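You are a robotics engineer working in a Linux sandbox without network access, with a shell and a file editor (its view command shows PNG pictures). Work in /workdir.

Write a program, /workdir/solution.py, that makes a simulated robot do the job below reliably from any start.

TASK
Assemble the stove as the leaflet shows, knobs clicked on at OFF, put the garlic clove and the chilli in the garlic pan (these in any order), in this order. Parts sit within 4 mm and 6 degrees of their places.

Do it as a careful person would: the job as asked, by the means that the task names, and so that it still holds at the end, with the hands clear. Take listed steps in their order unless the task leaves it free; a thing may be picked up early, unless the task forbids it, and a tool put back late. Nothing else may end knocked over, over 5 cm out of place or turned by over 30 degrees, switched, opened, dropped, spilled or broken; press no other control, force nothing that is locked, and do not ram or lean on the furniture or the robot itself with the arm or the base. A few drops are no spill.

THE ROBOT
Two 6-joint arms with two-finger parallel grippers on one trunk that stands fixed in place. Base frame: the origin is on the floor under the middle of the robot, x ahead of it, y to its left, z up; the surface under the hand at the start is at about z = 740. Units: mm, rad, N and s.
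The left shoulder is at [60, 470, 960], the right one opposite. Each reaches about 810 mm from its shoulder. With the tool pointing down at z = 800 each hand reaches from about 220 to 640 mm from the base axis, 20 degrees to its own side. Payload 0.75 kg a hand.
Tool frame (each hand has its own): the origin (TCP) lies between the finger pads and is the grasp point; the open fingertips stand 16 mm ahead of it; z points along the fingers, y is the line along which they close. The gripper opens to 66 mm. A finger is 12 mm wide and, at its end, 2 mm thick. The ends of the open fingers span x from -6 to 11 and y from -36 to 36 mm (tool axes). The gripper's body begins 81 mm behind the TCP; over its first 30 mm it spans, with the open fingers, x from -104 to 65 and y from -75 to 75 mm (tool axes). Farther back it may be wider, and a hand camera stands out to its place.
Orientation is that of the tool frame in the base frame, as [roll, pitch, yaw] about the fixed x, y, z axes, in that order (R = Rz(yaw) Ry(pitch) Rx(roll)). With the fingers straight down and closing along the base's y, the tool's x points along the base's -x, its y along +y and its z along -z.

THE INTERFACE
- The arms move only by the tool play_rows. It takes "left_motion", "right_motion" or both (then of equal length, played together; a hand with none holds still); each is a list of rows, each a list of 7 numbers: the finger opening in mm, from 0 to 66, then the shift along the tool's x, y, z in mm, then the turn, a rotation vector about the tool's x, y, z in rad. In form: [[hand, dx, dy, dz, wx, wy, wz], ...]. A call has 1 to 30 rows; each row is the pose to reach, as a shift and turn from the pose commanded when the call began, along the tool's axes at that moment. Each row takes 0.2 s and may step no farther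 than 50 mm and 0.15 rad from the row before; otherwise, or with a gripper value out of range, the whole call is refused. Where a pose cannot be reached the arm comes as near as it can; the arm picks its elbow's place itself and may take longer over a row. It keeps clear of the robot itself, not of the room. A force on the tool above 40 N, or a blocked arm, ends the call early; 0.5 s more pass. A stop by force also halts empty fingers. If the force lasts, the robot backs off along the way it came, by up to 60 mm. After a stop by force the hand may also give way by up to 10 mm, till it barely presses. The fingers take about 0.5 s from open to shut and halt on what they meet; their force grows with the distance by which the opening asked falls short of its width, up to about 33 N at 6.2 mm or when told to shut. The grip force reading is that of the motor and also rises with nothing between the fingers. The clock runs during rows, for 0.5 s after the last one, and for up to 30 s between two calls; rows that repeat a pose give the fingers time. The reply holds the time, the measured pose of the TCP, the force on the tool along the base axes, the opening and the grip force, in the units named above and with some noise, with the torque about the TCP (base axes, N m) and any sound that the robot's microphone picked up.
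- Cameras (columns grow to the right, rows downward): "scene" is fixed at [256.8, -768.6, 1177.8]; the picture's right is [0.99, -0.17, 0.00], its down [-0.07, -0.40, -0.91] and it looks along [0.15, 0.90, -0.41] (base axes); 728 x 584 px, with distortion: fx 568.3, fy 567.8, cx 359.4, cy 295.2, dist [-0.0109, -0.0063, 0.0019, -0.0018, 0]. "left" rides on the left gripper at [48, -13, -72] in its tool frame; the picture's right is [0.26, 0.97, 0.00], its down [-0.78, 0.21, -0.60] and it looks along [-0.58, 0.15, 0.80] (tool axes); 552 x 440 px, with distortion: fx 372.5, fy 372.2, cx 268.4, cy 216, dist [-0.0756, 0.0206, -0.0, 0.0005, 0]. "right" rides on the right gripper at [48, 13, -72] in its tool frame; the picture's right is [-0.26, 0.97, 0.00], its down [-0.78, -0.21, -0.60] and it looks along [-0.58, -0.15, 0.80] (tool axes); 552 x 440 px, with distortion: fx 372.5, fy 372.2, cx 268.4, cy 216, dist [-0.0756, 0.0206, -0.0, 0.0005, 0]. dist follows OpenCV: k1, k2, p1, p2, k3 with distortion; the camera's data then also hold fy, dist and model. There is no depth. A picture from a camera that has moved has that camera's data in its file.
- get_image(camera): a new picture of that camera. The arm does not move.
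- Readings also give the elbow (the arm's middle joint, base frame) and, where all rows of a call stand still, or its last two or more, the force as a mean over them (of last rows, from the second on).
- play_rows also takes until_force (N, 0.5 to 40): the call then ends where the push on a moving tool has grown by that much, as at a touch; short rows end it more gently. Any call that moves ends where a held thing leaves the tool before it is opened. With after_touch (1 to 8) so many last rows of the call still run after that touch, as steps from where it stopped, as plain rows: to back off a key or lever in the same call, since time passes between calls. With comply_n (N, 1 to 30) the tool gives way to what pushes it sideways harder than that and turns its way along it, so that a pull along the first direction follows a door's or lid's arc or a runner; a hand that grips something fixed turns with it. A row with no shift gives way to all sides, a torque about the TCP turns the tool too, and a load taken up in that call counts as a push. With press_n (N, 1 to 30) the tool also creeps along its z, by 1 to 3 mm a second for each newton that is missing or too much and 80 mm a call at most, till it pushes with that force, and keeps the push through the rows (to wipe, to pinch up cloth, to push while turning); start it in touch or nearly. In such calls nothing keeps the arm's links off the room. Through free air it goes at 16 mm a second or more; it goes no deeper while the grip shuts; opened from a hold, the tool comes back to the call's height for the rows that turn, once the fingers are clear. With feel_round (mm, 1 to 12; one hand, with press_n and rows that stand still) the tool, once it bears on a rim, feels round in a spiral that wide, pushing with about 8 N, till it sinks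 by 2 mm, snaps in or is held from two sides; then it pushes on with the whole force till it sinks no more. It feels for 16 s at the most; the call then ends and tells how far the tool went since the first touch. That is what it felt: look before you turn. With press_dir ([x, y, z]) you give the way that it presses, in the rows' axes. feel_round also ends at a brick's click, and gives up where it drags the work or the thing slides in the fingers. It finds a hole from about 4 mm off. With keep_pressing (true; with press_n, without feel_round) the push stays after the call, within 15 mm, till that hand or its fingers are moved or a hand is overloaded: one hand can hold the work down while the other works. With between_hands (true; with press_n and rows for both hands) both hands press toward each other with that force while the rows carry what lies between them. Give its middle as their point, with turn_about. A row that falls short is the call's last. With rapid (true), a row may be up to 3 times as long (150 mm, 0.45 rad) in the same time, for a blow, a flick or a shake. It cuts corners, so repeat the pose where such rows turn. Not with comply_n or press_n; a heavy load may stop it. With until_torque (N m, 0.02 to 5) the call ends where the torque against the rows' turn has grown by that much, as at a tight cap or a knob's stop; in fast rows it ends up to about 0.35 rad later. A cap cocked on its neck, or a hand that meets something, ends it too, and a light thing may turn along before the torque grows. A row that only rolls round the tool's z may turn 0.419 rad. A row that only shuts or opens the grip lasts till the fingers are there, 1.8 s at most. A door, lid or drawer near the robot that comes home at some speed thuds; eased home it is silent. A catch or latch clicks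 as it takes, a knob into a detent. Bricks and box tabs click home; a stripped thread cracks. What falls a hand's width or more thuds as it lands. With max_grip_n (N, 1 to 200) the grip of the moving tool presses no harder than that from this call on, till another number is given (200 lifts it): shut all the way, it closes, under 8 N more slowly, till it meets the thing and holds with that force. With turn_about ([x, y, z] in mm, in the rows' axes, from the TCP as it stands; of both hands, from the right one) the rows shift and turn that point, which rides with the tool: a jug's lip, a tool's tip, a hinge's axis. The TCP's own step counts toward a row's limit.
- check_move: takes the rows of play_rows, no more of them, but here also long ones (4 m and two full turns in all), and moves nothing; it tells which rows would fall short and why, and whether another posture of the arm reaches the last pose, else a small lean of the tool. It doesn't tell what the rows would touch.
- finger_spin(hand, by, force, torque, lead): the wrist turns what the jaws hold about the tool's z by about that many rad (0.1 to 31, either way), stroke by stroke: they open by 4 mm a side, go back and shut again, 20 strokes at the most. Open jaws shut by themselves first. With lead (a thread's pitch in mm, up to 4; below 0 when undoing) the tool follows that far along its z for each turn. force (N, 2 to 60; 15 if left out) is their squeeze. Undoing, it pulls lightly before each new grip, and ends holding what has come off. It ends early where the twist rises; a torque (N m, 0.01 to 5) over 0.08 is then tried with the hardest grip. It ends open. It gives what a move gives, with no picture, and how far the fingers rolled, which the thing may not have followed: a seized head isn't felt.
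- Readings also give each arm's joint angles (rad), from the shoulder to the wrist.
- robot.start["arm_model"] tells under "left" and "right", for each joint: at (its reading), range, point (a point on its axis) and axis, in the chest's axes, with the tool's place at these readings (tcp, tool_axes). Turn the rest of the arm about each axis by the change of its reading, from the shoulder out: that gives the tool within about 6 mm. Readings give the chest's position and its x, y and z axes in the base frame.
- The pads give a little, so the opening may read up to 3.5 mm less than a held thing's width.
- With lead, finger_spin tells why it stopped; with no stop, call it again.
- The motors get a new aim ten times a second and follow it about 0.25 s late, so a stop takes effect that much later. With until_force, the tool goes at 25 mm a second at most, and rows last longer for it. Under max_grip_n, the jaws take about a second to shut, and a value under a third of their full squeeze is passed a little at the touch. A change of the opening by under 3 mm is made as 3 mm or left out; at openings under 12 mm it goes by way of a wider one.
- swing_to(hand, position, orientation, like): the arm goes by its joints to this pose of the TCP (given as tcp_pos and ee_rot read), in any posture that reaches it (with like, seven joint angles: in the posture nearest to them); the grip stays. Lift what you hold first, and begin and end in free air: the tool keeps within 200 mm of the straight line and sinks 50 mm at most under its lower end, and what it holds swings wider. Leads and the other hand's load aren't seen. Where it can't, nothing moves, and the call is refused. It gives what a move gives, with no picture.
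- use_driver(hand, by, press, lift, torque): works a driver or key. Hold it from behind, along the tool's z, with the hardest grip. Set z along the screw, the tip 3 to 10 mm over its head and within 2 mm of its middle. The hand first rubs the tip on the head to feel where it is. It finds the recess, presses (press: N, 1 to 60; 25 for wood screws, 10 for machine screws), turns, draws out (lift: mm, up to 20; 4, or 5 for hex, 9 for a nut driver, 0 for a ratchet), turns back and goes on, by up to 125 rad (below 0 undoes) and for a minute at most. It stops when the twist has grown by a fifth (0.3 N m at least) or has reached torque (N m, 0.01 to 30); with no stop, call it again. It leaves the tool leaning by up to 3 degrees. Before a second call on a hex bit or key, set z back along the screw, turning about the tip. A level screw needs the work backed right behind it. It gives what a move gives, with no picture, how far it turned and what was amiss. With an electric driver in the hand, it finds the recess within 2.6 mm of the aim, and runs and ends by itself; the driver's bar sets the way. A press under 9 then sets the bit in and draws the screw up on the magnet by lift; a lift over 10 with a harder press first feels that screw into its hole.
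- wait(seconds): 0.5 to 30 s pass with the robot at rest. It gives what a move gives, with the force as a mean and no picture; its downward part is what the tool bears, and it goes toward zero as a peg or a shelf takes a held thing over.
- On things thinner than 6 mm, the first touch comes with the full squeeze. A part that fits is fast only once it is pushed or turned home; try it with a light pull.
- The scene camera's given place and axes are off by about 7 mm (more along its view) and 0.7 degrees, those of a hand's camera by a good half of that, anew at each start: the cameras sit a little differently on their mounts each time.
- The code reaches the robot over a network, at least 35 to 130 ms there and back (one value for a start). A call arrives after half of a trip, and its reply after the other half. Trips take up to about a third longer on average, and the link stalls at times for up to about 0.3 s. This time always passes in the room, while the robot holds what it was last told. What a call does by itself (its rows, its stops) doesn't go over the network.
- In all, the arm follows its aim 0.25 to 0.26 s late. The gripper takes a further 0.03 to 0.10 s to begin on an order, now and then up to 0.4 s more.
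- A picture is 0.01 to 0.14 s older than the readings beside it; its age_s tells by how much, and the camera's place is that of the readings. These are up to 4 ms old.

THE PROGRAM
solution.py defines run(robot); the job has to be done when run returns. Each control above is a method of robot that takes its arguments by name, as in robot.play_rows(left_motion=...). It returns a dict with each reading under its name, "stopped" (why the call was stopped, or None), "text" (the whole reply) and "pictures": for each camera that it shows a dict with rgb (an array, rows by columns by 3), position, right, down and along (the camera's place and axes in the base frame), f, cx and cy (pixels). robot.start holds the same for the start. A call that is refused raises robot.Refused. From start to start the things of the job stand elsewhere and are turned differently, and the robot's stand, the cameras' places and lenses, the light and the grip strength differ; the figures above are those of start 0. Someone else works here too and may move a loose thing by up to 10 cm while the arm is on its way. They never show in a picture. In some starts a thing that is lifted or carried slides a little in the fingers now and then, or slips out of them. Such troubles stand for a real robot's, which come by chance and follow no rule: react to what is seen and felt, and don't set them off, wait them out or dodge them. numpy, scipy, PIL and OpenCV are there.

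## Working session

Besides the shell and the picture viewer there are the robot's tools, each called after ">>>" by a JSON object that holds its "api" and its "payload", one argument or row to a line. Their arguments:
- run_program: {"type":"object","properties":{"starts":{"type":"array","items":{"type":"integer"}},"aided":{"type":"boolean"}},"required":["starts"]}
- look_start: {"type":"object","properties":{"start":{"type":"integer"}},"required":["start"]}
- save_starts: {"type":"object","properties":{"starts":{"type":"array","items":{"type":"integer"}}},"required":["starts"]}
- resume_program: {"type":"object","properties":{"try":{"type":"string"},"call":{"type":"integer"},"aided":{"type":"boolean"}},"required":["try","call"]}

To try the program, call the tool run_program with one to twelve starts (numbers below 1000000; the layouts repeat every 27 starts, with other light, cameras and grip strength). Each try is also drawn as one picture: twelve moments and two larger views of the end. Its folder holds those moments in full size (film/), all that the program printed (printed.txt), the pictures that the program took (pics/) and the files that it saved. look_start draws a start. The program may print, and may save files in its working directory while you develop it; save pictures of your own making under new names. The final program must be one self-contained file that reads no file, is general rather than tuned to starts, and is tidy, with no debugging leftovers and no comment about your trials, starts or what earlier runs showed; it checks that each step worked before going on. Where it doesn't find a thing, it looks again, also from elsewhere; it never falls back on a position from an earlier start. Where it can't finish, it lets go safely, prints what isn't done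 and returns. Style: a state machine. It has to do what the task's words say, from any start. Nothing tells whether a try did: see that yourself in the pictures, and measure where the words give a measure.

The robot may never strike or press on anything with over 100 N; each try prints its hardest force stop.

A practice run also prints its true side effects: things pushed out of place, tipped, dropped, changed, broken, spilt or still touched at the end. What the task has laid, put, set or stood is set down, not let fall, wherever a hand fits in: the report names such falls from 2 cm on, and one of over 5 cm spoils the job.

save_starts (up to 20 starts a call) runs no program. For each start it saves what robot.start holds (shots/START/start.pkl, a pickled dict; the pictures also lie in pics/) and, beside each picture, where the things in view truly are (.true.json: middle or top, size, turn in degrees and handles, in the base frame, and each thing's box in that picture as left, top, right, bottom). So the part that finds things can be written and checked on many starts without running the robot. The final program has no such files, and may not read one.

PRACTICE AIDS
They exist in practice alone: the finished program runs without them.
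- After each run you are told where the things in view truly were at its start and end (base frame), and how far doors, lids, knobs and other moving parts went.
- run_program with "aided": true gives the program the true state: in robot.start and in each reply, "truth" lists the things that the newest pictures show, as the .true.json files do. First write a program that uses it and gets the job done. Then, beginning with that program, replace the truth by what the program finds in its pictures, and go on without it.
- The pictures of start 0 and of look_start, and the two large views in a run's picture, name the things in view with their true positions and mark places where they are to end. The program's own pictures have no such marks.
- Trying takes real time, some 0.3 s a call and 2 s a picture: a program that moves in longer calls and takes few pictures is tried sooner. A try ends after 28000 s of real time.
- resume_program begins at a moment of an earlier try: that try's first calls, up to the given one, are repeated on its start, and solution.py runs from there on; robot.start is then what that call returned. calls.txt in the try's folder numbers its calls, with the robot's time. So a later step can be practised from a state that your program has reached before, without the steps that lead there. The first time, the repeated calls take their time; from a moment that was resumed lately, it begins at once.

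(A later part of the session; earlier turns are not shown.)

```bash
cd /workdir; cat src/a_geometry.py src/b_vision.py
```

```text
"""Assembles the two-burner table stove as its leaflet shows and puts garlic and chilli in the pan.

Units are mm and rad; poses are 4 x 4 matrices in the base frame unless named otherwise.
"""
import copy
import enum
import itertools

import cv2
import numpy as np
from scipy.optimize import least_squares
from scipy.spatial.transform import Rotation


# ---------------------------------------------------------------- geometry

def shift(x=0.0, y=0.0, z=0.0):
    pose = np.eye(4)
    pose[:3, 3] = x, y, z
    return pose


def turn(x=0.0, y=0.0, z=0.0):
    pose = np.eye(4)
    pose[:3, :3] = cv2.Rodrigues(np.array([x, y, z], float))[0]
    return pose


def from_vector(vector):
    """Pose from three shifts and a rotation vector."""
    pose = turn(*vector[3:])
    pose[:3, 3] = vector[:3]
    return pose


def to_vector(pose):
    return np.r_[pose[:3, 3], Rotation.from_matrix(pose[:3, :3]).as_rotvec()]


def inverse(pose):
    back = np.eye(4)
    back[:3, :3] = pose[:3, :3].T
    back[:3, 3] = -pose[:3, :3].T @ pose[:3, 3]
    return back


def apply(pose, points):
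    return np.asarray(points, float) @ pose[:3, :3].T + pose[:3, 3]


def moved(pose, offset):
    """The pose shifted along the base axes."""
    return shift(*offset) @ pose


def blend(start, end, part):
    step = to_vector(inverse(start) @ end)
    return start @ from_vector(step * part)


def heading(pose):
    return np.arctan2(pose[1, 0], pose[0, 0])


def lean(pose):
    """Angle between a thing's own z axis and the vertical."""
    return np.arccos(np.clip(pose[2, 2], -1, 1))


def rocked(point, way, angle):
    """A turn about a level line through the point, by which what lies along this way sinks."""
    return shift(*point) @ turn(*angle * np.cross([0, 0, 1], way)) @ shift(*-point)


def upright(x, y, z, yaw=0.0):
    return shift(x, y, z) @ turn(z=yaw)


def headings(yaws):
    return [turn(z=yaw) for yaw in yaws]


def box_points(xs, ys, zs):
    return np.array(list(itertools.product(xs, ys, zs)), float)


def wrap(angle, period=2 * np.pi):
    return (angle + period / 2) % period - period / 2


def unit(vectors):
    return vectors / (np.linalg.norm(vectors, axis=-1, keepdims=True) + 1e-9)


UP = np.array([0.0, 0.0, 1.0])
DOWN = np.diag([-1.0, 1.0, -1.0, 1.0])


# ---------------------------------------------------------------- arm kinematics

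UPPER_ARM = np.array([60.0, 0.0, 300.0])
FOREARM = 300.0
HAND = 199.8
FLANGE = turn(y=np.pi / 2)
JOINT_LOW = np.array([-2.9, -1.7, 0.40, -2.2, 0.25, -2.95])
JOINT_HIGH = np.array([2.9, 1.15, 2.72, 2.2, 2.08, 2.95])


def shoulder(mirror):
    return np.array([60.0, -470.0 * mirror, 960.0])


def forward(mirror, joints):
    """Tool pose at these joint angles; mirror is 1 for the right arm and -1 for the left."""
    return (shift(*shoulder(mirror)) @ turn(z=mirror * joints[0]) @ turn(y=joints[1]) @ shift(*UPPER_ARM)
            @ turn(y=joints[2] - np.pi / 2) @ shift(FOREARM) @ turn(x=mirror * joints[3])
            @ turn(y=joints[4]) @ turn(x=mirror * joints[5]) @ shift(HAND) @ FLANGE)


def backward(mirror, pose):
    """Joint angles for a tool pose with the elbow up; the arm is stretched if the pose is too far."""
    wrist = pose[:3, 3] - HAND * pose[:3, 2] - shoulder(mirror)
    bearing = np.arctan2(wrist[1], wrist[0])
    upper = np.linalg.norm(UPPER_ARM)
    crank = np.arctan2(UPPER_ARM[0], UPPER_ARM[2])
    bend = np.arccos(np.clip((wrist @ wrist - upper ** 2 - FOREARM ** 2) / (2 * upper * FOREARM), -1, 1))
    rise = (np.arctan2(wrist[2], np.hypot(wrist[0], wrist[1]))
            + np.arctan2(FOREARM * np.sin(bend), upper + FOREARM * np.cos(bend)))
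    rest = (turn(z=bearing) @ turn(y=bend - rise)).T[:3, :3] @ pose[:3, :3] @ FLANGE[:3, :3].T
    return np.array([mirror * bearing, np.pi / 2 - rise - crank, bend + crank,
                     mirror * np.arctan2(rest[1, 0], -rest[2, 0]), np.arccos(np.clip(rest[0, 0], -1, 1)),
                     mirror * np.arctan2(rest[0, 1], rest[0, 2])])


def loads(joints):
    """Roughly the torque in N m that the arm's own weight puts on each joint."""
    _, lift, bend, roll, nod, _ = joints
    slope = lift + bend - np.pi / 2
    elbow = 3.75 * np.cos(slope) + 0.7 * (np.cos(slope) * np.cos(nod) - np.sin(slope) * np.cos(roll) * np.sin(nod))
    return np.array([0, elbow + 1.3 * np.cos(lift) + 6.5 * np.sin(lift), elbow,
                     -0.7 * np.cos(slope) * np.sin(roll) * np.sin(nod),
                     0.7 * (np.cos(slope) * np.cos(roll) * np.cos(nod) - np.sin(slope) * np.sin(nod)), 0])


def within_limits(joints):
    return bool(np.all(joints > JOINT_LOW) and np.all(joints < JOINT_HIGH))


# ---------------------------------------------------------------- edge models and their fit to pictures

ANY, LIGHT, DARK, WARM, COLD = 0, 1, -1, 2, -2
FAINT, GLARE = 0.02, 233
WARMTH = np.array([1, -0.35, -0.65], np.float32)


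class Edges:
    """Points on a thing's edges, in its own frame.

    Each has a direction, a kind (the side to its left as seen from above is LIGHT, DARK, WARM, COLD or
    ANY) and the normal of a face that has to be turned to the camera for it to show. A point with a girth lies on the
    axis of a round rod and shows that far to its left.
    """

    def __init__(self, points, directions, kinds, faces=(0, 0, 1), girths=0.0):
        self.points = np.asarray(points, float)
        self.directions, self.faces = (np.broadcast_to(np.asarray(each, float), self.points.shape)
                                       for each in (directions, faces))
        self.kinds, self.girths = (np.broadcast_to(each, len(self.points)) for each in (kinds, girths))

    def __add__(self, other):
        return joined([self, other])

    def __getitem__(self, chosen):
        return Edges(*(array[chosen] for array in self.arrays()))

    def arrays(self):
        return self.points, self.directions, self.kinds, self.faces, self.girths

    def at(self, pose):
        axes = pose[:3, :3].T
        return Edges(apply(pose, self.points), self.directions @ axes, self.kinds, self.faces @ axes, self.girths)

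    def seen_from(self, eye):
        left = unit(np.cross(self.directions, self.points - eye))
        return Edges(self.points + self.girths[:, None] * left, self.directions, self.kinds, self.faces)


class Figure(Edges):
    """The outline of a body of convex pieces, each given by its corners, from whichever side it is seen.

    The body is of this kind; details are further edges on its faces.
    """

    COUNT = 72

    def __init__(self, pieces, kind, *details):
        self.pieces, self.kind, self.details = pieces, kind, details
        super().__init__(*self.seen_from(np.array([0, 0, 300.0])).arrays())

    def seen_from(self, eye):
        axes = np.linalg.svd([eye])[2]
        across = np.array([axes[1], np.cross(unit(eye), axes[1])]).T

        def flat(points):
            return (points @ across / (1 - points @ eye / (eye @ eye))[:, None]).astype(np.float32)

        hulls = [piece[cv2.convexHull(flat(piece), returnPoints=False)[:, 0]] for piece in self.pieces]
        lines = []
        for hull in hulls:
            ends = np.r_[hull, hull[:1]]
            lengths = np.r_[0, np.linalg.norm(np.diff(flat(ends), axis=0), axis=1).cumsum()]
            places = np.arange(0, lengths[-1], 1.5)
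            points = np.stack([np.interp(places, lengths, axis) for axis in ends.T], 1)
            ways = unit(np.diff(ends, axis=0))[np.searchsorted(lengths, places, "right") - 1]
            others = [flat(other) for other in hulls if other is not hull]
            outside = [all(cv2.pointPolygonTest(other, point, True) < 0.3 for other in others)
                       for point in flat(points).tolist()]
            lines.append(Edges(points, ways, self.kind, eye)[np.array(outside)])
        outline = joined(lines)
        return joined([outline[np.linspace(0, len(outline.points) - 1, self.COUNT).astype(int)], *self.details])


def joined(pieces):
    return Edges(*map(np.concatenate, zip(*(piece.arrays() for piece in pieces))))


def path(corners, z=None, kind=ANY, step=4.0, face=(0, 0, 1), closed=False):
    corners = np.array(corners, float)
    if z is not None:
        corners = np.c_[corners, np.full(len(corners), z)]
    if closed:
        corners = np.r_[corners, corners[:1]]
    pieces = []
    for start, end in zip(corners, corners[1:]):
        count = max(1, round(np.linalg.norm(end - start) / step))
        parts = (np.arange(count)[:, None] + 0.5) / count
        pieces.append(Edges(start + (end - start) * parts, unit(end - start), kind, face))
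    return joined(pieces)


def rod(start, end, radius, kind=ANY, step=4.0):
    """Both outlines of a round rod that is of this kind."""
    axis = path([start, end], step=step)
    return joined(Edges(axis.points, axis.directions, -side * kind, girths=side * radius) for side in (1, -1))


def rounded(corners, z, kind, step=2.5):
    """The outline of a body with a rounded edge; corners are (x, y, rounding), counter-clockwise."""
    line = path(corners, step=step, closed=True)
    along = unit(line.directions * [1, 1, 0])
    roundings = line.points[:, 2]
    core = line.points * [1, 1, 0] + [0, 0, z] + np.cross([0, 0, 1], along) * roundings[:, None]
    return Edges(core, along, kind, girths=-roundings)


def ring(radius, z, kind=ANY, outward=0.0, up=1.0, count=48):
    """A level circle, inside to the left; outward and up give the face that it belongs to."""
    angles = np.arange(count) * 2 * np.pi / count
    radial = np.c_[np.cos(angles), np.sin(angles), np.zeros(count)]
    return Edges(radial * radius + [0, 0, z], np.cross([0, 0, 1], radial), kind, radial * outward + [0, 0, up])


def rounded_ring(radius, z, rounding, kind, count):
    core = ring(radius - rounding, z, count=count)
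    return Edges(core.points, core.directions, kind, girths=-rounding)


class Match:
    """A fitted pose with its information matrix; for each view and edge point, whether the point faces the
    camera, whether it is in view, and the strength of the edge that lies where it should."""

    def __init__(self, pose, information, facing, visible, strengths):
        self.pose, self.information = pose, information
        self.facing, self.visible, self.strengths = facing, visible, strengths
        self.seen, self.found = self.shares(slice(None), FAINT)

    def shares(self, points, contrast):
        """The share of these points that is in view, and the share of that which shows with this contrast."""
        visible = self.visible[:, points].sum()
        found = np.minimum(self.strengths[:, points] / contrast, 1).sum()
        return visible / max(self.facing[:, points].sum(), 1), found / max(visible, 1)


class View:
    """One picture and the pose of the camera that took it."""

    def __init__(self, picture, pose):
        self.pose = pose
        self.light = cv2.GaussianBlur(picture["rgb"].astype(np.float32) ** 2, (0, 0), 0.8)
        self.rgb = np.sqrt(self.light)
        self.tones = np.log(self.rgb + 25)
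        self.lens = np.array([[picture["f"], 0, picture["cx"]], [0, picture["fy"], picture["cy"]], [0, 0, 1]])
        self.distortion = np.array(picture["dist"], float)
        self.clear = np.zeros(self.rgb.shape[:2], np.float32)
        self.clear[2:-2, 2:-2] = 1

    def project(self, points):
        local = apply(inverse(self.pose), points)
        depth = np.maximum(local[..., 2], 1.0)
        x, y = local[..., 0] / depth, local[..., 1] / depth
        k1, k2, p1, p2 = self.distortion[:4]
        square = np.minimum(x * x + y * y, 1.6)
        gain = 1 + k1 * square + k2 * square * square
        bent = np.stack([x * gain + 2 * p1 * x * y + p2 * (square + 2 * x * x),
                         y * gain + p1 * (square + 2 * y * y) + 2 * p2 * x * y], -1)
        pixels = np.clip(bent * np.diag(self.lens)[:2] + self.lens[:2, 2], -9999, 9999)
        return np.where(local[..., 2:] > 1, pixels, -9999)

    @staticmethod
    def sample(image, pixels):
        grid = pixels.astype(np.float32).reshape(len(pixels), -1, 2)
        values = cv2.remap(image, grid, None, cv2.INTER_LINEAR, borderMode=cv2.BORDER_REPLICATE)
        return values.reshape(pixels.shape[:-1] + image.shape[2:])

    def shows(self, points):
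        return self.sample(self.clear, self.project(points)) > 0.99

    def off_hue(self, pixels, hue):
        """Which pixels show ratios of red to green and to blue beyond these bounds; glare may pale a colour."""
        colours = self.sample(self.rgb, pixels) + 8
        ratios, glare = colours[..., :1] / colours[..., 1:], colours[..., 1:2] > GLARE
        return ((ratios < hue[0]) & ~glare | (ratios > hue[1])).any(-1) & (self.sample(self.clear, pixels) > 0.99)

    def without(self, hulls, margin=4):
        """This view with the parts left out that lie behind these sets of points."""
        view = copy.copy(self)
        view.clear = self.clear.copy()
        for points in hulls:
            points = points[apply(inverse(self.pose), points)[:, 2] > 5]
            if len(points) >= 3:
                outline = cv2.convexHull(self.project(points).round().astype(np.int32))
                cv2.fillConvexPoly(view.clear, outline, 0)
                cv2.polylines(view.clear, [outline], True, 0, 2 * margin)
        return view

    def facing(self, edges):
        return (unit(self.pose[:3, 3] - edges.points) * unit(edges.faces)).sum(1) > 0.1

    def trace(self, edges, reach):
        """Seeks each edge point across its direction: pixels, normals, which are in view, strengths."""
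        pixels = self.project(edges.points)
        along = unit(self.project(edges.points + 0.5 * edges.directions) - pixels)
        normals = np.c_[along[:, 1], -along[:, 0]]
        steps = np.arange(-reach - 1, reach + 1.1, 0.5)
        line = pixels[:, None] + normals[:, None] * steps[:, None]
        profile = sum(self.sample(self.light, line + aside * along[:, None]) for aside in (-1.2, 0, 1.2)) / 3
        level = cv2.dilate(profile, np.ones((1, 13)))[:, 1:-1]
        slope = (profile[:, 2:] - profile[:, :-2]) / (2 * level + 50 * np.sqrt(level) + 100)
        warmth = np.log(np.sqrt(profile) + 25) @ WARMTH
        kinds = edges.kinds[:, None]
        signed = np.sign(kinds) * np.where(np.abs(kinds) == WARM, warmth[:, 2:] - warmth[:, :-2], slope.mean(2))
        strength = np.where(kinds == ANY, np.sqrt((slope ** 2).mean(2)), signed)
        steps, clear = steps[1:-1], self.sample(self.clear, line[:, 1:-1]) > 0.99
        peaks = np.zeros(strength.shape, bool)
        peaks[:, 1:-1] = (strength[:, 1:-1] >= strength[:, 2:]) & (strength[:, 1:-1] > strength[:, :-2])
        merit = np.where(peaks & clear & (strength > FAINT),
                         np.sqrt(np.abs(strength)) * np.exp(-0.5 * (steps / reach) ** 2), 0)
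        rows, best = np.arange(len(pixels)), np.clip(merit.argmax(1), 1, len(steps) - 2)
        before, top, after = (strength[rows, best + k] for k in (-1, 0, 1))
        offsets = steps[best] + np.clip(0.25 * (before - after) / np.minimum(before - 2 * top + after, -1e-9), -0.5, 0.5)
        seen = self.facing(edges) & clear[:, len(steps) // 2]
        return pixels + normals * offsets[:, None], normals, seen, top * seen * (merit[rows, best] > 0)

    def locate(self, edges, spread, reaches):
        """Refines the camera's own pose by edges that are known to stand still."""
        match = fit([self], edges.at(inverse(self.pose)), self.pose, spread, reaches)
        match.pose = self.pose @ inverse(match.pose) @ self.pose
        return match

    def plan(self, centre, z, radius, cell):
        """Pixels of a level square as seen from above; rows run along x and columns along y."""
        steps = np.arange(-round(radius / cell), round(radius / cell) + 1) * cell
        return self.project(np.stack(np.broadcast_arrays(centre[0] + steps[:, None], centre[1] + steps, z), -1))

    def edge_fields(self, centre, z, radius, cell):
        """For such a square: where it is in view, its edges by doubled angle, its steps of light and of warmth."""
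        pixels = self.plan(centre, z, radius, cell)
        clear = cv2.erode((self.sample(self.clear, pixels) > 0.99).astype(np.float32), np.ones((3, 3)))
        tones = cv2.GaussianBlur(self.sample(self.tones, pixels), (0, 0), 0.7)
        dx, dy = np.gradient(tones, axis=(0, 1))
        gain = clear / ((dx * dx + dy * dy).mean(2) + 0.03 ** 2)
        fields = [(dx * dx - dy * dy).mean(2) * gain, (2 * dx * dy).mean(2) * gain]
        fields += [slope.mean(2) * np.sqrt(gain) for slope in (dx, dy)]
        dx, dy = dx @ WARMTH, dy @ WARMTH
        fields += [slope * clear / np.sqrt(dx * dx + dy * dy + 0.03 ** 2) for slope in (dx, dy)]
        return [clear] + [cv2.GaussianBlur(field, (0, 0), 0.7) for field in fields]

    def search(self, edges, centre, radius, stances, cell, count=6, share=0.7, hue=None):
        """The likeliest poses, within radius of centre, of a thing that lies in one of the stances at that height."""
        patterns = []
        for stance in stances:
            pattern = edges.seen_from(apply(inverse(stance), self.pose[:3, 3] - centre)).at(stance)
            patterns.append(pattern[(unit(pattern.faces)[:, 2] > 0.3) & (np.abs(pattern.directions[:, 2]) < 0.7)])
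        points = joined(patterns).points
        if not len(points):
            return []
        border = int(np.linalg.norm(points[:, :2], axis=1).max() / cell) + 2
        half = max(1, round(radius / cell))
        size = 2 * half + 1
        fields = {level: self.edge_fields(centre, centre[2] + 2 * level, (half + border) * cell, cell)
                  for level in set(np.round(points[:, 2] / 2))}
        scores = np.zeros((len(stances), size, size), np.float32)
        for score, pattern in zip(scores, patterns):
            seen = np.zeros_like(score)
            corners = np.round(pattern.points[:, :2] / cell).astype(int) + border
            for (row, column), (ny, nx, _), kind, level in zip(corners, unit(pattern.directions * [1, -1, 0]).tolist(),
                                                                pattern.kinds, np.round(pattern.points[:, 2] / 2)):
                clear, cosine, sine, light_x, light_y, warm_x, warm_y = (
                    field[row:row + size, column:column + size] for field in fields[level])
                if kind == ANY:
                    score += (nx * nx - ny * ny) * cosine + 2 * nx * ny * sine
                else:
                    along_x, along_y = (warm_x, warm_y) if abs(kind) == WARM else (light_x, light_y)
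                    score += float(np.sign(kind)) * (nx * along_x + ny * along_y)
                seen += clear
            score /= np.maximum(seen, share * len(corners) + 1e-3)
        if hue:
            wrong = self.off_hue(self.plan(centre, centre[2] + points[:, 2].mean(), half * cell, cell), hue)
            scores *= cv2.blur(wrong.astype(np.float32), (5, 5)) < 0.7
        poses, apart, crowd = [], max(2, border // 4), np.zeros((size, size))
        for _ in range(count):
            k, row, column = np.unravel_index(scores.argmax(), scores.shape)
            if scores[k, row, column] < 0.15:
                break
            poses.append(moved(stances[k], np.add(centre, [(row - half) * cell, (column - half) * cell, 0])))
            alike = np.linalg.norm((np.array(stances) - stances[k])[:, :3, :3], axis=(1, 2)) < 0.7
            rows, columns = (slice(max(0, middle - apart), middle + apart + 1) for middle in (row, column))
            crowd[rows, columns] += 1
            scores[alike, rows, columns] = scores[:, crowd > 4] = 0
        return poses


def fit(views, edges, pose, spread, reaches, start=(0,) * 6):
    """Refines a thing's pose; spread is how far it may be off, as three shifts and three turns of its own.

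    A seventh unknown is by how many pixels light and warm patches look wider than they are.
    """
    prior = np.diag(1 / np.square(np.r_[spread, reaches[-1] / 2]))
    change, sides = np.r_[start, 0.0], np.sign(edges.kinds)
    for reach in reaches:
        now = pose @ from_vector(change[:6])
        shown = [edges.seen_from(apply(inverse(now), view.pose[:3, 3])) for view in views]
        traces = [view.trace(each.at(now), reach) for view, each in zip(views, shown)]
        pixels, normals, seen, strengths = map(np.array, zip(*traces))

        def misses(vector):
            there = pose @ from_vector(vector[:6])
            places = np.array([view.project(apply(there, each.points)) for view, each in zip(views, shown)])
            return (((places - pixels) * normals).sum(2) + vector[6] * sides).ravel()

        miss = misses(change)
        slopes = np.stack([(misses(change + 1e-4 * axis) - miss) / 1e-4 for axis in np.eye(7)], 1)
        for scale in (reach, reach / 2, reach / 3, reach / 3):
            weights = (strengths.ravel() > 0) / (1 + (miss / scale) ** 2) ** 2 / (0.4 + reach / 4) ** 2
            information = slopes.T @ (slopes * weights[:, None])
            change = change - np.linalg.solve(information + prior, slopes.T @ (weights * miss) + prior @ change)
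            miss = misses(change)
    pose = pose @ from_vector(change[:6])
    facing = np.array([view.facing(each.at(pose)) for view, each in zip(views, shown)])
    information = information[:6, :6] - np.outer(information[6, :6], information[6, :6]) / (information + prior)[6, 6]
    return Match(pose, information, facing | seen, seen, strengths * (np.abs(miss) < 0.6 * reach).reshape(seen.shape))
```

```bash
cd /workdir; cat src/c_stove.py src/e_parts.py
```

```text
# ---------------------------------------------------------------- the stove body and the hand

TABLE_Z, TRAY_Z, TOP_Z, FRAME_Z = 740.0, 744.0, 810.0, 815.0
HEAD_Z, BOWL_Z, CAP_Z, GRATE_Z = 784.6, 792.2, 821.8, 844.0
HALF_DEPTH, HALF_WIDTH = 140.0, 240.0
BURNER_X, SPINDLE_X, SIDE_Y = 35.0, -104.0, 130.0
PANEL = (-102.0, -195.0, TOP_Z)
LARGE, SMALL = 1, -1


def strokes(lines, y=0.0):
    """Both edges of the printed strokes along these lines."""
    middle = joined(path(line, TOP_Z + 0.3, step=2.0) for line in lines).at(shift(-0.15, y + 0.1))
    left = 0.55 * np.cross([0, 0, 1], middle.directions)
    return joined(Edges(middle.points + kind * left, middle.directions, kind, (0, 0, 1)) for kind in (LIGHT, DARK))


def oval(x, y, height, width):
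    return [(x + height * np.cos(a), y + width * np.sin(a)) for a in np.linspace(0, 2 * np.pi, 13)]


DIAL_LETTERS = [oval(-74.6, 6.6, 3.0, 2.9), [(-78, 1.2), (-71.6, 1.2), (-71.6, -3.4)],
                [(-78, -4.9), (-71.6, -4.9), (-71.6, -9.6)], [(-107.5, 35.3), (-99.3, 35.3)],
                [(-107.5, 30.0), (-99.3, 30.0)], [(-107.5, 26.2), (-99.3, 26.2)], [(-103.5, 34), (-103.5, 31.3)],
                [(-127.3, 5.7), (-133.4, 5.7), (-133.4, 1.3)], oval(-130.7, -3.1, 2.9, 2.7)]
NAME_LETTERS = [[(-99.8, 90.0), (-106.6, 90.0), (-106.6, 85.0)], [(-107, 83.5), (-100, 80.6), (-107, 77.7)],
                [(-107, 75.0), (-100.3, 75.0), (-100.3, 71.0)],
                [(-106.6, 53), (-106.6, 58.1), (-100.3, 58.1), (-100.3, 53)],
                [(-107, -177.4), (-100, -177.4)], [(-107, -183.6), (-100, -183.6)],
                [(-107, -186.4), (-100, -189.4), (-107, -192.5)], [(-99.8, -195.2), (-106.8, -195.2), (-106.8, -200)],
                [(-99.8, -202.0), (-106.8, -202.0), (-106.8, -207)]]
LETTERING = strokes(DIAL_LETTERS, SIDE_Y) + strokes(DIAL_LETTERS, -SIDE_Y) + strokes(NAME_LETTERS)


def rectangle(half_x, half_y):
    return [(half_x, half_y), (-half_x, half_y), (-half_x, -half_y), (half_x, -half_y)]


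def circle(radius, z, count=16):
    return ring(radius, z, count=count).points


CORNERS = rectangle(HALF_DEPTH - 0.2, HALF_WIDTH - 0.2)
OUTLINE = joined(path([CORNERS[k], CORNERS[(k + 1) % 4]], TOP_Z, LIGHT, 6.0, face)
                 for k, face in enumerate([(0, 0.8, 1), (0, 0, 1), (0, -0.8, 1), (1, 0, 0.9)]))
WELL = path(circle(68.2, TOP_Z), kind=DARK, step=6.5, closed=True)
STOVE = OUTLINE + WELL.at(shift(BURNER_X, SIDE_Y)) + WELL.at(shift(BURNER_X, -SIDE_Y))

OPEN = 66.0
PADS_X, TIPS_Z = 1.8, 14.0
MOUNTS = {"left": from_vector(np.array([47.2, -12.65, -72.95, -0.5439, -0.4186, 1.2643])),
          "right": from_vector(np.array([47.1, 12.65, -72.25, -0.4483, -0.5823, 1.7593]))}
FINGER_OUTLINE = np.array([(12.0, 11.8, -6.4), (7.4, 1.2, 16.8), (-2.8, 0.9, 16.1), (-16.4, 4.5, -23.4)])
FINGER_HULL = np.r_[FINGER_OUTLINE, [(19, 28, -40), (19, 5, -40), (-23, 6, -42), (-23, 30, -42), (29, 7, -62),
                                     (29, 28, -62), (-28, 9, -75), (-28, 28, -75)]]


def finger_pair(points, opening):
    return [(points + [0, opening / 2, 0]) * [1, side, 1] for side in (1, -1)]


def finger_edges(opening):
    return joined(path(outline, kind=kind, step=1.6, face=(0.5, 0, -1))
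                  for outline, kind in zip(finger_pair(FINGER_OUTLINE, opening), (DARK, LIGHT)))


# ---------------------------------------------------------------- the kinds of parts

class Solid:
    """An upright block with rounded corners in its owner's frame, or a ring round a hollow that flares upward."""

    def __init__(self, top, radius=0.0, half=(0, 0), at=(0, 0), yaw=0.0, hollow=-np.inf, flare=0.0):
        self.top, self.radius, self.half, self.hollow, self.flare = top, radius, np.array(half), hollow, flare
        self.pose = turn(z=yaw) @ shift(*at)

    def distance(self, points):
        local = (points - self.pose[:3, 3]) @ self.pose[:3, :3]
        plan, heights = local[:, :2], local[:, 2]
        beyond = np.abs(plan) - self.half
        aside = np.linalg.norm(np.maximum(beyond, 0), axis=1) + np.minimum(beyond.max(1), 0) - self.radius
        within = (self.hollow + self.flare * heights - np.linalg.norm(plan, axis=1)) / np.hypot(1, self.flare)
        return np.max([aside, within, heights - self.top, -heights], 0)

    def corners(self):
        ways = apply(turn(z=np.pi / 16), circle(1, 0))
        plan = ways * self.radius + np.sign(ways) * np.r_[self.half, 0]
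        if self.half.any():
            plan = path(plan, step=25, closed=True).points
        return apply(self.pose, np.r_[plan, plan + [0, 0, self.top]])


def pinch(point, past, tilt=0.0, slope=0.0):
    """Tool pose that pinches across y at a point, with the fingertips that far past it.

    The fingers lean by tilt about the line of closing, and that line rises toward -y by slope.
    """
    return shift(*point) @ turn(x=-slope) @ turn(y=tilt) @ DOWN @ shift(-PADS_X, 0, past - TIPS_Z)


def pinches(point, lowest, ways, tilts):
    """Level pinches round a point whose fingertips reach down to the height lowest."""
    return [upright(*point, way) @ pinch((0, 0, 0), (point[2] - lowest - 5 * abs(np.sin(tilt))) / np.cos(tilt), tilt)
            for way in ways for tilt in tilts]


def rim_pinches(radius, height, past, slope, bearings, tilts):
    """Pinches on a sloping wall, with the hand either way round."""
    return [turn(z=bearing - np.pi / 2) @ pinch((0, radius, height), past, tilt, slope)
            @ shift(PADS_X) @ turn(z=flip) @ shift(-PADS_X)
            for bearing in bearings for tilt in tilts for flip in (0, np.pi)]


def slope_of(grasp):
    return np.arcsin(abs(grasp[2, 1]))


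ROUND = np.arange(24) * np.pi / 12
BOTH_WAYS = (0, np.pi)
TILTS = (0, -0.15, 0.15, -0.3, 0.3, -0.45, -0.58, -0.7, -0.82)


class Kind:
    """What a sort of part looks like, the room that it takes and how it is held.

    A mark is the part of its edges that tells the heading of an otherwise round thing; slack is by how many
    mm its outline may differ from the model, and hue bounds the ratios of red to green and to blue on it.
    A thing that is held by its rim droops till the rim has about the slope hang, and lands on its far edge
    first, whose radius and height are its heel. An open-work thing has bars that fingers can reach between,
    and a light one lines up with fingers that close on it askew.
    """

    def __init__(self, name, edges, solids, grasps, width, gape, period=0.0, mark=None, slack=0.4, hue=None,
                 contrast=0.03, force=200.0, levels=(TRAY_Z, TOP_Z), hang=None, heel=None, rim=None, guesses=4,
                 bars=None, light=False):
        self.name, self.body, self.mark, self.solids, self.grasps = name, edges, mark, solids, grasps
        self.width, self.gape, self.period, self.slack, self.hue, self.force = width, gape, period, slack, hue, force
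        self.contrast, self.levels, self.hang, self.edges = contrast, levels, hang, edges + mark if mark else edges
        self.heel, self.rim, self.bars, self.light = heel, rim, bars or solids, light
        self.corners = np.concatenate([solid.corners() for solid in solids])
        self.radius = np.linalg.norm(self.corners[:, :2], axis=1).max()
        self.height = self.corners[:, 2].max()
        self.focus = (self.corners.min(0) + self.corners.max(0)) / 2
        self.cell = float(np.clip(np.linalg.norm(edges.points[:, :2], axis=1).max() / 18, 1.3, 3.0))
        self.pattern = self.edges[::max(1, len(self.edges.points) // 90) | 1]
        self.stances = headings(np.arange(0, period, min(0.2, 2.2 * self.cell / self.radius)) if period else [0.0])
        self.guises, self.guesses, self.sway, self.odds, self.waist = [self], guesses, 0.01, 0.0, None

    def may_lie(self, tilts, spins=(0.0,), **changes):
        """Adds the guise of such a thing after a fall, leaning by one of the tilts after a spin about its own axis.

        A guise with a waist has to be stood up again: it is pinched at that height, and falls onto its foot
        when it is let go leaning by less than its tipping.
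        """
        guise = copy.copy(self)
        guise.stances, guise.guesses, guise.sway, guise.odds = [], 12, 0.12, -0.08
        vars(guise).update(changes)
        for tilt, spin in itertools.product(tilts, spins):
            pose = turn(x=tilt) @ turn(z=spin) @ shift(z=-self.height / 2)
            pose[2, 3] -= apply(pose, guise.corners)[:, 2].min()
            count = max(21, 2.2 * self.radius / self.cell) if self.period else 1 + 21 * np.sin(tilt)
            guise.stances += [yaw @ pose for yaw in headings(np.linspace(0, 2 * np.pi, round(count), endpoint=False))]
        self.guises.append(guise)

    def may_topple(self, figure, tilts, spins=(0.0,), **changes):
        self.may_lie(tilts, spins, **dict(
            dict(edges=figure, pattern=figure, body=figure, mark=None, corners=np.concatenate(figure.pieces),
                 cell=1.6, guesses=120, slack=0.7, force=15.0), **changes))

    def opening(self, twist):
        """How wide the fingers are opened that come at the thing askew by this angle."""
        return min(OPEN, self.gape + self.radius * np.sin(abs(twist)))

    def reaches(self, view, pose, miss):
        """How many pixels to seek for the edges, round by round, if the pose may be that many mm off."""
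        scale = view.lens[0, 0] / np.linalg.norm(view.pose[:3, 3] - pose[:3, 3])
        last = max(2.0, self.slack * scale / 0.6)
        return np.geomspace(max(miss * scale, 2 * last), last, 4)

    def refine(self, views, pose, spread):
        spread = np.array(spread) * [1, 1, 1, 1, 1, 1 if self.period else 1e-3]
        return fit(views, self.edges, pose, spread, self.reaches(views[0], pose, 1.5 * spread[0]))

    def merit(self, view, match, share=0.77):
        """From 0 to 1: how sure it is that the match shows such a thing, of which that share should be in view."""
        seen, found = match.shares(slice(len(self.body.points)), self.contrast)
        points = apply(match.pose, self.body.points)
        if self.hue and view.off_hue(view.project(points), self.hue).sum() >= 0.55 * view.shows(points).sum():
            return 0.0
        return found * min(1.0, 0.5 + 0.5 * seen / share) * (seen > 0.3 * share)

    def marked(self, match):
        """From 0 to 1: how sure the heading of the match is; it is enough that one kind of the mark's edges shows."""
        kinds = self.mark.kinds if self.mark else ()
        shares = (match.shares(len(self.body.points) + np.flatnonzero(kinds == kind), 0.08) for kind in set(kinds))
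        return max((found * min(1.0, 2 * seen) for seen, found in shares), default=1.0)

    def candidates(self, view, centre, radius):
        """Things of this kind that seem to stand about centre, the best first."""
        things, spread = [], (3 if self.waist else 4,) * 2 + (1.3 + 20 * self.sway, self.sway, self.sway, 0.15)
        for pose in view.search(self.pattern, centre, radius, self.stances, self.cell, self.guesses, 0.5, self.hue):
            match = self.refine([view], pose, spread)
            if self.mark and self.period and self.merit(view, match) > 0.4:
                foot = match.pose[:3, 3]
                turned = [self.refine([view], upright(*foot, heading(guess)), (2, 2, 1, self.sway, self.sway, 0.15))
                          for guess in view.search(self.mark, foot, self.cell, self.stances, self.cell, 3, 0.4)]
                match = max(turned + [match], key=lambda each: self.marked(each) + self.merit(view, each))
            things.append(Thing(self, match.pose, self.merit(view, match), self.marked(match) > 0.55))
        return sorted(things, key=Thing.rank, reverse=True)

    def confirm(self, pose, view, views):
        """The thing that one of the views shows at this pose, as all of them place it."""
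        ray, spread = unit(pose[:3, 3] - view.pose[:3, 3]), (2, 2, 2, self.sway, self.sway, 0.1)
        pose = max((self.refine(views, moved(pose, depth * ray), spread) for depth in np.arange(-24, 25, 8)),
                   key=lambda match: match.found).pose
        matches = [self.refine([each], pose, (1, 1, 1, 0.02, 0.02, 0.02)) for each in views]
        merits = sorted(self.merit(each, match, 0.55) for each, match in zip(views, matches))
        plausible = min(abs(lean(stance) - lean(pose)) for stance in self.stances) < 0.3
        return Thing(self, pose, plausible * np.mean(merits[1:] + merits), np.median(list(map(self.marked, matches))) > 0.55)

    def near(self, view, frame, pose, spread, tries=120):
        """The thing that the view shows about this pose, which may be off by the spread along the frame's axes."""
        edges = self.edges.seen_from(apply(inverse(pose), view.pose[:3, 3])).at(inverse(frame) @ pose)
        reaches = self.reaches(view, pose, 3.5)
        starts = np.random.default_rng(0).normal(size=(tries, 6)) * np.linspace(0, 3, tries)[:, None] ** 0.5
        expected = fit([view], self.edges, pose, [1e-3] * 6, reaches[-1:])
        share = np.clip(0.8 * expected.shares(slice(len(self.body.points)), FAINT)[0], 0.1, 0.4)
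        unmarked = expected.shares(slice(len(self.body.points), None), FAINT)[0] < 0.3
        best, most = None, -np.inf
        for count, start in enumerate(starts):
            match = fit([view], edges, frame, spread, reaches, start * spread)
            strain = np.linalg.norm(to_vector(inverse(frame) @ match.pose) / spread)
            match.pose = match.pose @ inverse(frame) @ pose
            thing = Thing(self, match.pose, self.merit(view, match, share), unmarked or self.marked(match) > 0.5)
            if thing.rank() - 0.02 * strain > most:
                best, most = thing, thing.rank() - 0.02 * strain
            if best.headed and best.merit > 0.92 - 0.002 * count:
                break
        return best


class Thing:
    """A part that has been seen: how sure that is, whether its heading is known and which step it serves."""

    def __init__(self, kind, pose, merit=1.0, headed=True):
        self.kind, self.pose, self.merit, self.headed = kind, pose, merit, headed
        self.step = None

    def rank(self):
        return self.merit + 0.2 * self.headed + self.kind.odds

    def middle(self):
        return apply(self.pose, (0, 0, self.kind.height / 2))

    def bottom(self):
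        return apply(self.pose, self.kind.corners)[:, 2].min()

    def distance(self, points, closely=False):
        local = apply(inverse(self.pose), points)
        return np.min([solid.distance(local) for solid in (self.kind.bars if closely else self.kind.solids)], axis=0)

    def hulls(self):
        return [apply(self.pose, solid.corners()) for solid in self.kind.solids]

    def clashes(self, other):
        """Whether the two claim the same place."""
        here, there = self.pose[:3, 3], other.pose[:3, 3]
        middles = np.array([here + [0, 0, 9], there + [0, 0, 9]])
        return abs(here[2] - there[2]) < 10 and min(np.linalg.norm(here - there) - 18, other.distance(middles)[0],
                                                    self.distance(middles)[1]) < 0


def lathed(*profile):
    """Corners of a round body with these (radius, height) pairs."""
    return np.concatenate([circle(radius, z, 28) for radius, z in profile])


def head(name, crown, spigot, bore):
    edges = (ring(bore, 43.5, DARK, count=20) + ring(spigot - 1.4, 43.5, count=36) + ring(crown, 36.6)
             + ring(spigot, 37, outward=1, up=0, count=36) + ring(crown, 25.5, outward=1, up=-0.2))
    kind = Kind(name, edges, [Solid(43.5, crown)], pinches((0, 0, 31), 23, ROUND, TILTS), 2 * crown,
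                min(OPEN, 2 * crown + 14), force=8.0)
    figure = Figure([lathed((17, 0), (17, 17.5)), lathed((17, 17.5), (crown, 26.2), (crown, 36.8)),
                     lathed((spigot, 36.8), (spigot, 42), (spigot - 1.4, 43.5))], ANY,
                    ring(bore + 0.5, 43.5, count=16), ring(spigot - 1.4, 43.5, count=20),
                    ring(17, 0, up=-1, count=20), ring(bore + 1.9, 0, up=-1, count=16))
    kind.may_topple(figure, np.linspace(0.3, np.pi, 11), waist=31, tipping=0.4, hue=((0.9, 1.0), (1.4, 2.0)))
    return kind


def cap(name, radius, shoulder_z, foot_z, *top):
    edges = joined([ring(radius, shoulder_z, WARM, -1, 0.35, 60), ring(radius - 0.1, foot_z, WARM, 1, -0.05, 60), *top])
    kind = Kind(name, edges, [Solid(11, radius)], pinches((0, 0, 4), 1, ROUND, TILTS), 2 * radius,
                min(OPEN, 2 * radius + 14), slack=0.6, hue=((1.0, 1.3), (2.0, 30)), contrast=0.08, force=6.0)
    disc, recess = [lathed((radius, 0), (radius, 8), (radius - 3, 10.5))], ring(radius - 6, 0, up=-1, count=36)
    figure = Figure(disc, WARM)
    kind.may_topple(figure, (0.4, 0.7, 1.0), waist=4.5, tipping=1.15, guesses=20, odds=-0.15)
    kind.may_topple(Figure(disc, WARM, recess), (2.2, 2.5, 2.8, np.pi), waist=4.5, tipping=1.15, guesses=20,
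                    body=figure, mark=recess, odds=0.12)
    return kind


def food(name, outline, half_length, hue, contrast):
    kind = Kind(name, rounded(outline, 9, WARM), [Solid(18, 10, (half_length - 10, 0))],
                pinches((-4, 0, 9), 2.5, BOTH_WAYS, TILTS), 19, 36, 2 * np.pi, slack=2.0, hue=hue, contrast=contrast,
                force=5.0, levels=(TRAY_Z, TOP_Z, GRATE_Z + 3), guesses=20, light=True)
    mirrored = rounded(np.array(outline)[::-1] * [1, -1, 1], 9, WARM)
    kind.may_lie([0.0], edges=mirrored, pattern=mirrored, body=mirrored, guesses=20, sway=0.01, odds=0.0)
    return kind


def support_edges():
    arms = []
    for k in range(8):
        inner, outer = (51, 126) if k % 2 else (34.4, 90)
        lines = [path([(inner, 1.8), (inner, -1.8)], 33.6, DARK, face=(1, 0, 0.3))]
        for side in (1, -1):
            lines += [path([(inner + 1, 1.8 * side), (outer - 8, 1.8 * side)], 33.6, side, 5.5, (0, -side, 0.3)),
                      path([(inner + 1, 1.8 * side), (outer - 14, 1.8 * side)], 24.1, side, 5.5, (0, side, 0))]
            if k % 2 == 0:
                lines.append(rod((88.3, 8 * side, 3), (88.3, 80 * side, 3), 2.7, DARK, 8))
        arms.append(joined(lines).at(turn(z=k * np.pi / 4)))
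    return joined(arms)


def handle_edges():
    """The handle's outline as it shows against wood, and that of its bright top."""
    core, top = (path(side[::-1], kind=LIGHT, step=6) + path(np.multiply(side, [1, -1, 1]), kind=LIGHT, step=6)
                 for side in ([(97, 4.1, 41), (125, 5.3, 47.2), (160, 6.5, 53), (205, 5.8, 60)],
                              [(112, 4.9, 46.3), (160, 7.6, 55), (198, 7.6, 61)]))
    return Edges(core.points, core.directions, COLD, girths=-3.1) + top


SPOON_SIDE = np.array([(-109.6, 2.5, 3), (-105.2, 6.6, 4), (20, 6.7, 4), (31.5, 7.7, 4), (41.3, 11.9, 3),
                       (53.7, 17.2, 3), (68, 20.9, 3), (82.4, 21.7, 3), (95, 19.4, 3), (105.1, 12.3, 3),
                       (110.3, 4, 3)])

HANDLE_SIDE = np.array([125.0, 8.4, 43.0])

BOWL = Kind("drip bowl", ring(75.8, 25.5, count=72) + ring(32.7, 2.5, count=48)
            + ring(50.7, 2.5, outward=-0.7, up=0.7, count=48) + ring(76, 17.5, outward=1, up=-0.1, count=48),
            [Solid(27, 76, hollow=48, flare=1.0)], rim_pinches(71.8, 21.0, 10, 0.77, ROUND, (0, -0.3, 0.3)), 8, 18,
            hang=1.17, heel=(76, 17.5), rim=(76, 0, 25))
LARGE_HEAD, SMALL_HEAD = head("large burner head", 28, 21.3, 8.1), head("small burner head", 22, 15.5, 6.6)
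LARGE_CAP = cap("large burner cap", 28.6, 9.4, 0)
SMALL_CAP = cap("small burner cap", 22.8, 7.6, -1.2, ring(13, 9.7, count=20))
SUPPORT = Kind("pan support", support_edges(), [Solid(34, half=(91, 91))],
               [turn(z=way) @ grasp for way in ROUND[::6] for grasp in pinches((43, 0, 29), 20, BOTH_WAYS, TILTS)],
               4, 28, np.pi / 2, bars=[Solid(6, 3, (0, 88), (88, 0), way) for way in ROUND[::6]]
               + [Solid(34, 3, (29 + 9 * (k % 2), 0), (62 + 26 * (k % 2), 0), way) for k, way in enumerate(ROUND[::3])])
KNOB = Kind("stove knob", rounded_ring(19.2, 2.3, 4.7, DARK, 60)[np.abs(circle(1, 0, 60)[:, 1]) > 0.4],
            [Solid(8, 19), Solid(25, 2, (15, 4))], pinches((0, 0, 17), 9, BOTH_WAYS, TILTS), 11, 30, 2 * np.pi,
            path(rectangle(7, 1.55), 25, LIGHT, 2.0, closed=True).at(shift(9)), slack=0.7, contrast=0.06,
            force=10.0, light=True)
SPOON = Kind("stirring spoon", rounded(np.r_[SPOON_SIDE * [1, -1, 1], SPOON_SIDE[::-1]], 6, WARM, 5),
             [Solid(11, 7.5, (102, 0)), Solid(11, 22, (8, 0), (80, 0))],
             [grasp for x in (8, -25, -55, -80) for grasp in pinches((x, 0, 5), 1, BOTH_WAYS, TILTS)], 14, 28, 2 * np.pi,
             slack=0.9, hue=((1.1, 1.5), (2.2, 8)), contrast=0.1, force=18.0, levels=(TRAY_Z + 8, GRATE_Z))
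PAN = Kind("garlic pan", ring(85.9, 35.3, count=72) + ring(80.8, 35, count=60),
           [Solid(38, 87, hollow=66), Solid(61, 10, (62, 0), (145, 0))],
           [grasp for slope in (0.5, 0.35) for grasp in rim_pinches(
               78.5, 25, 12, slope, np.radians(np.arange(20, 341, 8)), np.linspace(-0.625, 0.625, 11))], 5, 26, 2 * np.pi,
           handle_edges(), slack=0.8, levels=(TABLE_Z, GRATE_Z), hang=0.6, heel=(65, 0), rim=(86, 0, 30))
GARLIC = food("garlic clove", [(-18, 4, 3), (-14.4, -4.3, 5), (-8.2, -8.9, 8), (-1, -10.5, 8), (7.2, -7.4, 6), (13.3, -1.2, 3),
                               (17.8, 6.3, 1), (8.1, 7.8, 4), (-2, 9.4, 7), (-12, 10, 6)], 18, ((0.9, 1.0), (1.45, 2.6)), 0.04)
CHILLI = food("chilli", [(-28.1, 2.8, 5), (-25.1, -3.1, 7), (-19.1, -7.2, 8), (-7.9, -9, 8), (3.9, -8, 7), (17.1, -3.7, 4),
                         (29.7, 4.6, 1), (15, 5.6, 3.5), (-2, 6.6, 7), (-21.2, 9.7, 8), (-26, 8, 6)], 30, ((2.0, 2.0), (30, 30)), 0.25)

BOWL.may_lie((0.15, 0.35, 0.55), guesses=25)
SUPPORT.may_lie((0.2, 0.4), (0, np.pi / 4))
SPOON.may_lie([0.25], (-np.pi / 2, np.pi / 2))
PAN.may_lie([0.0])
KNOB.may_topple(Figure([lathed((19.5, 0), (17.7, 8)), box_points((-17.3, 17.3), (-5.5, 5.5), (8, 25))], DARK),
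                (0.5, 1.0, 1.5, 1.85, 2.25, 2.7, np.pi), (0, np.pi / 2), waist=5, tipping=0.8, width=38, gape=54)
```

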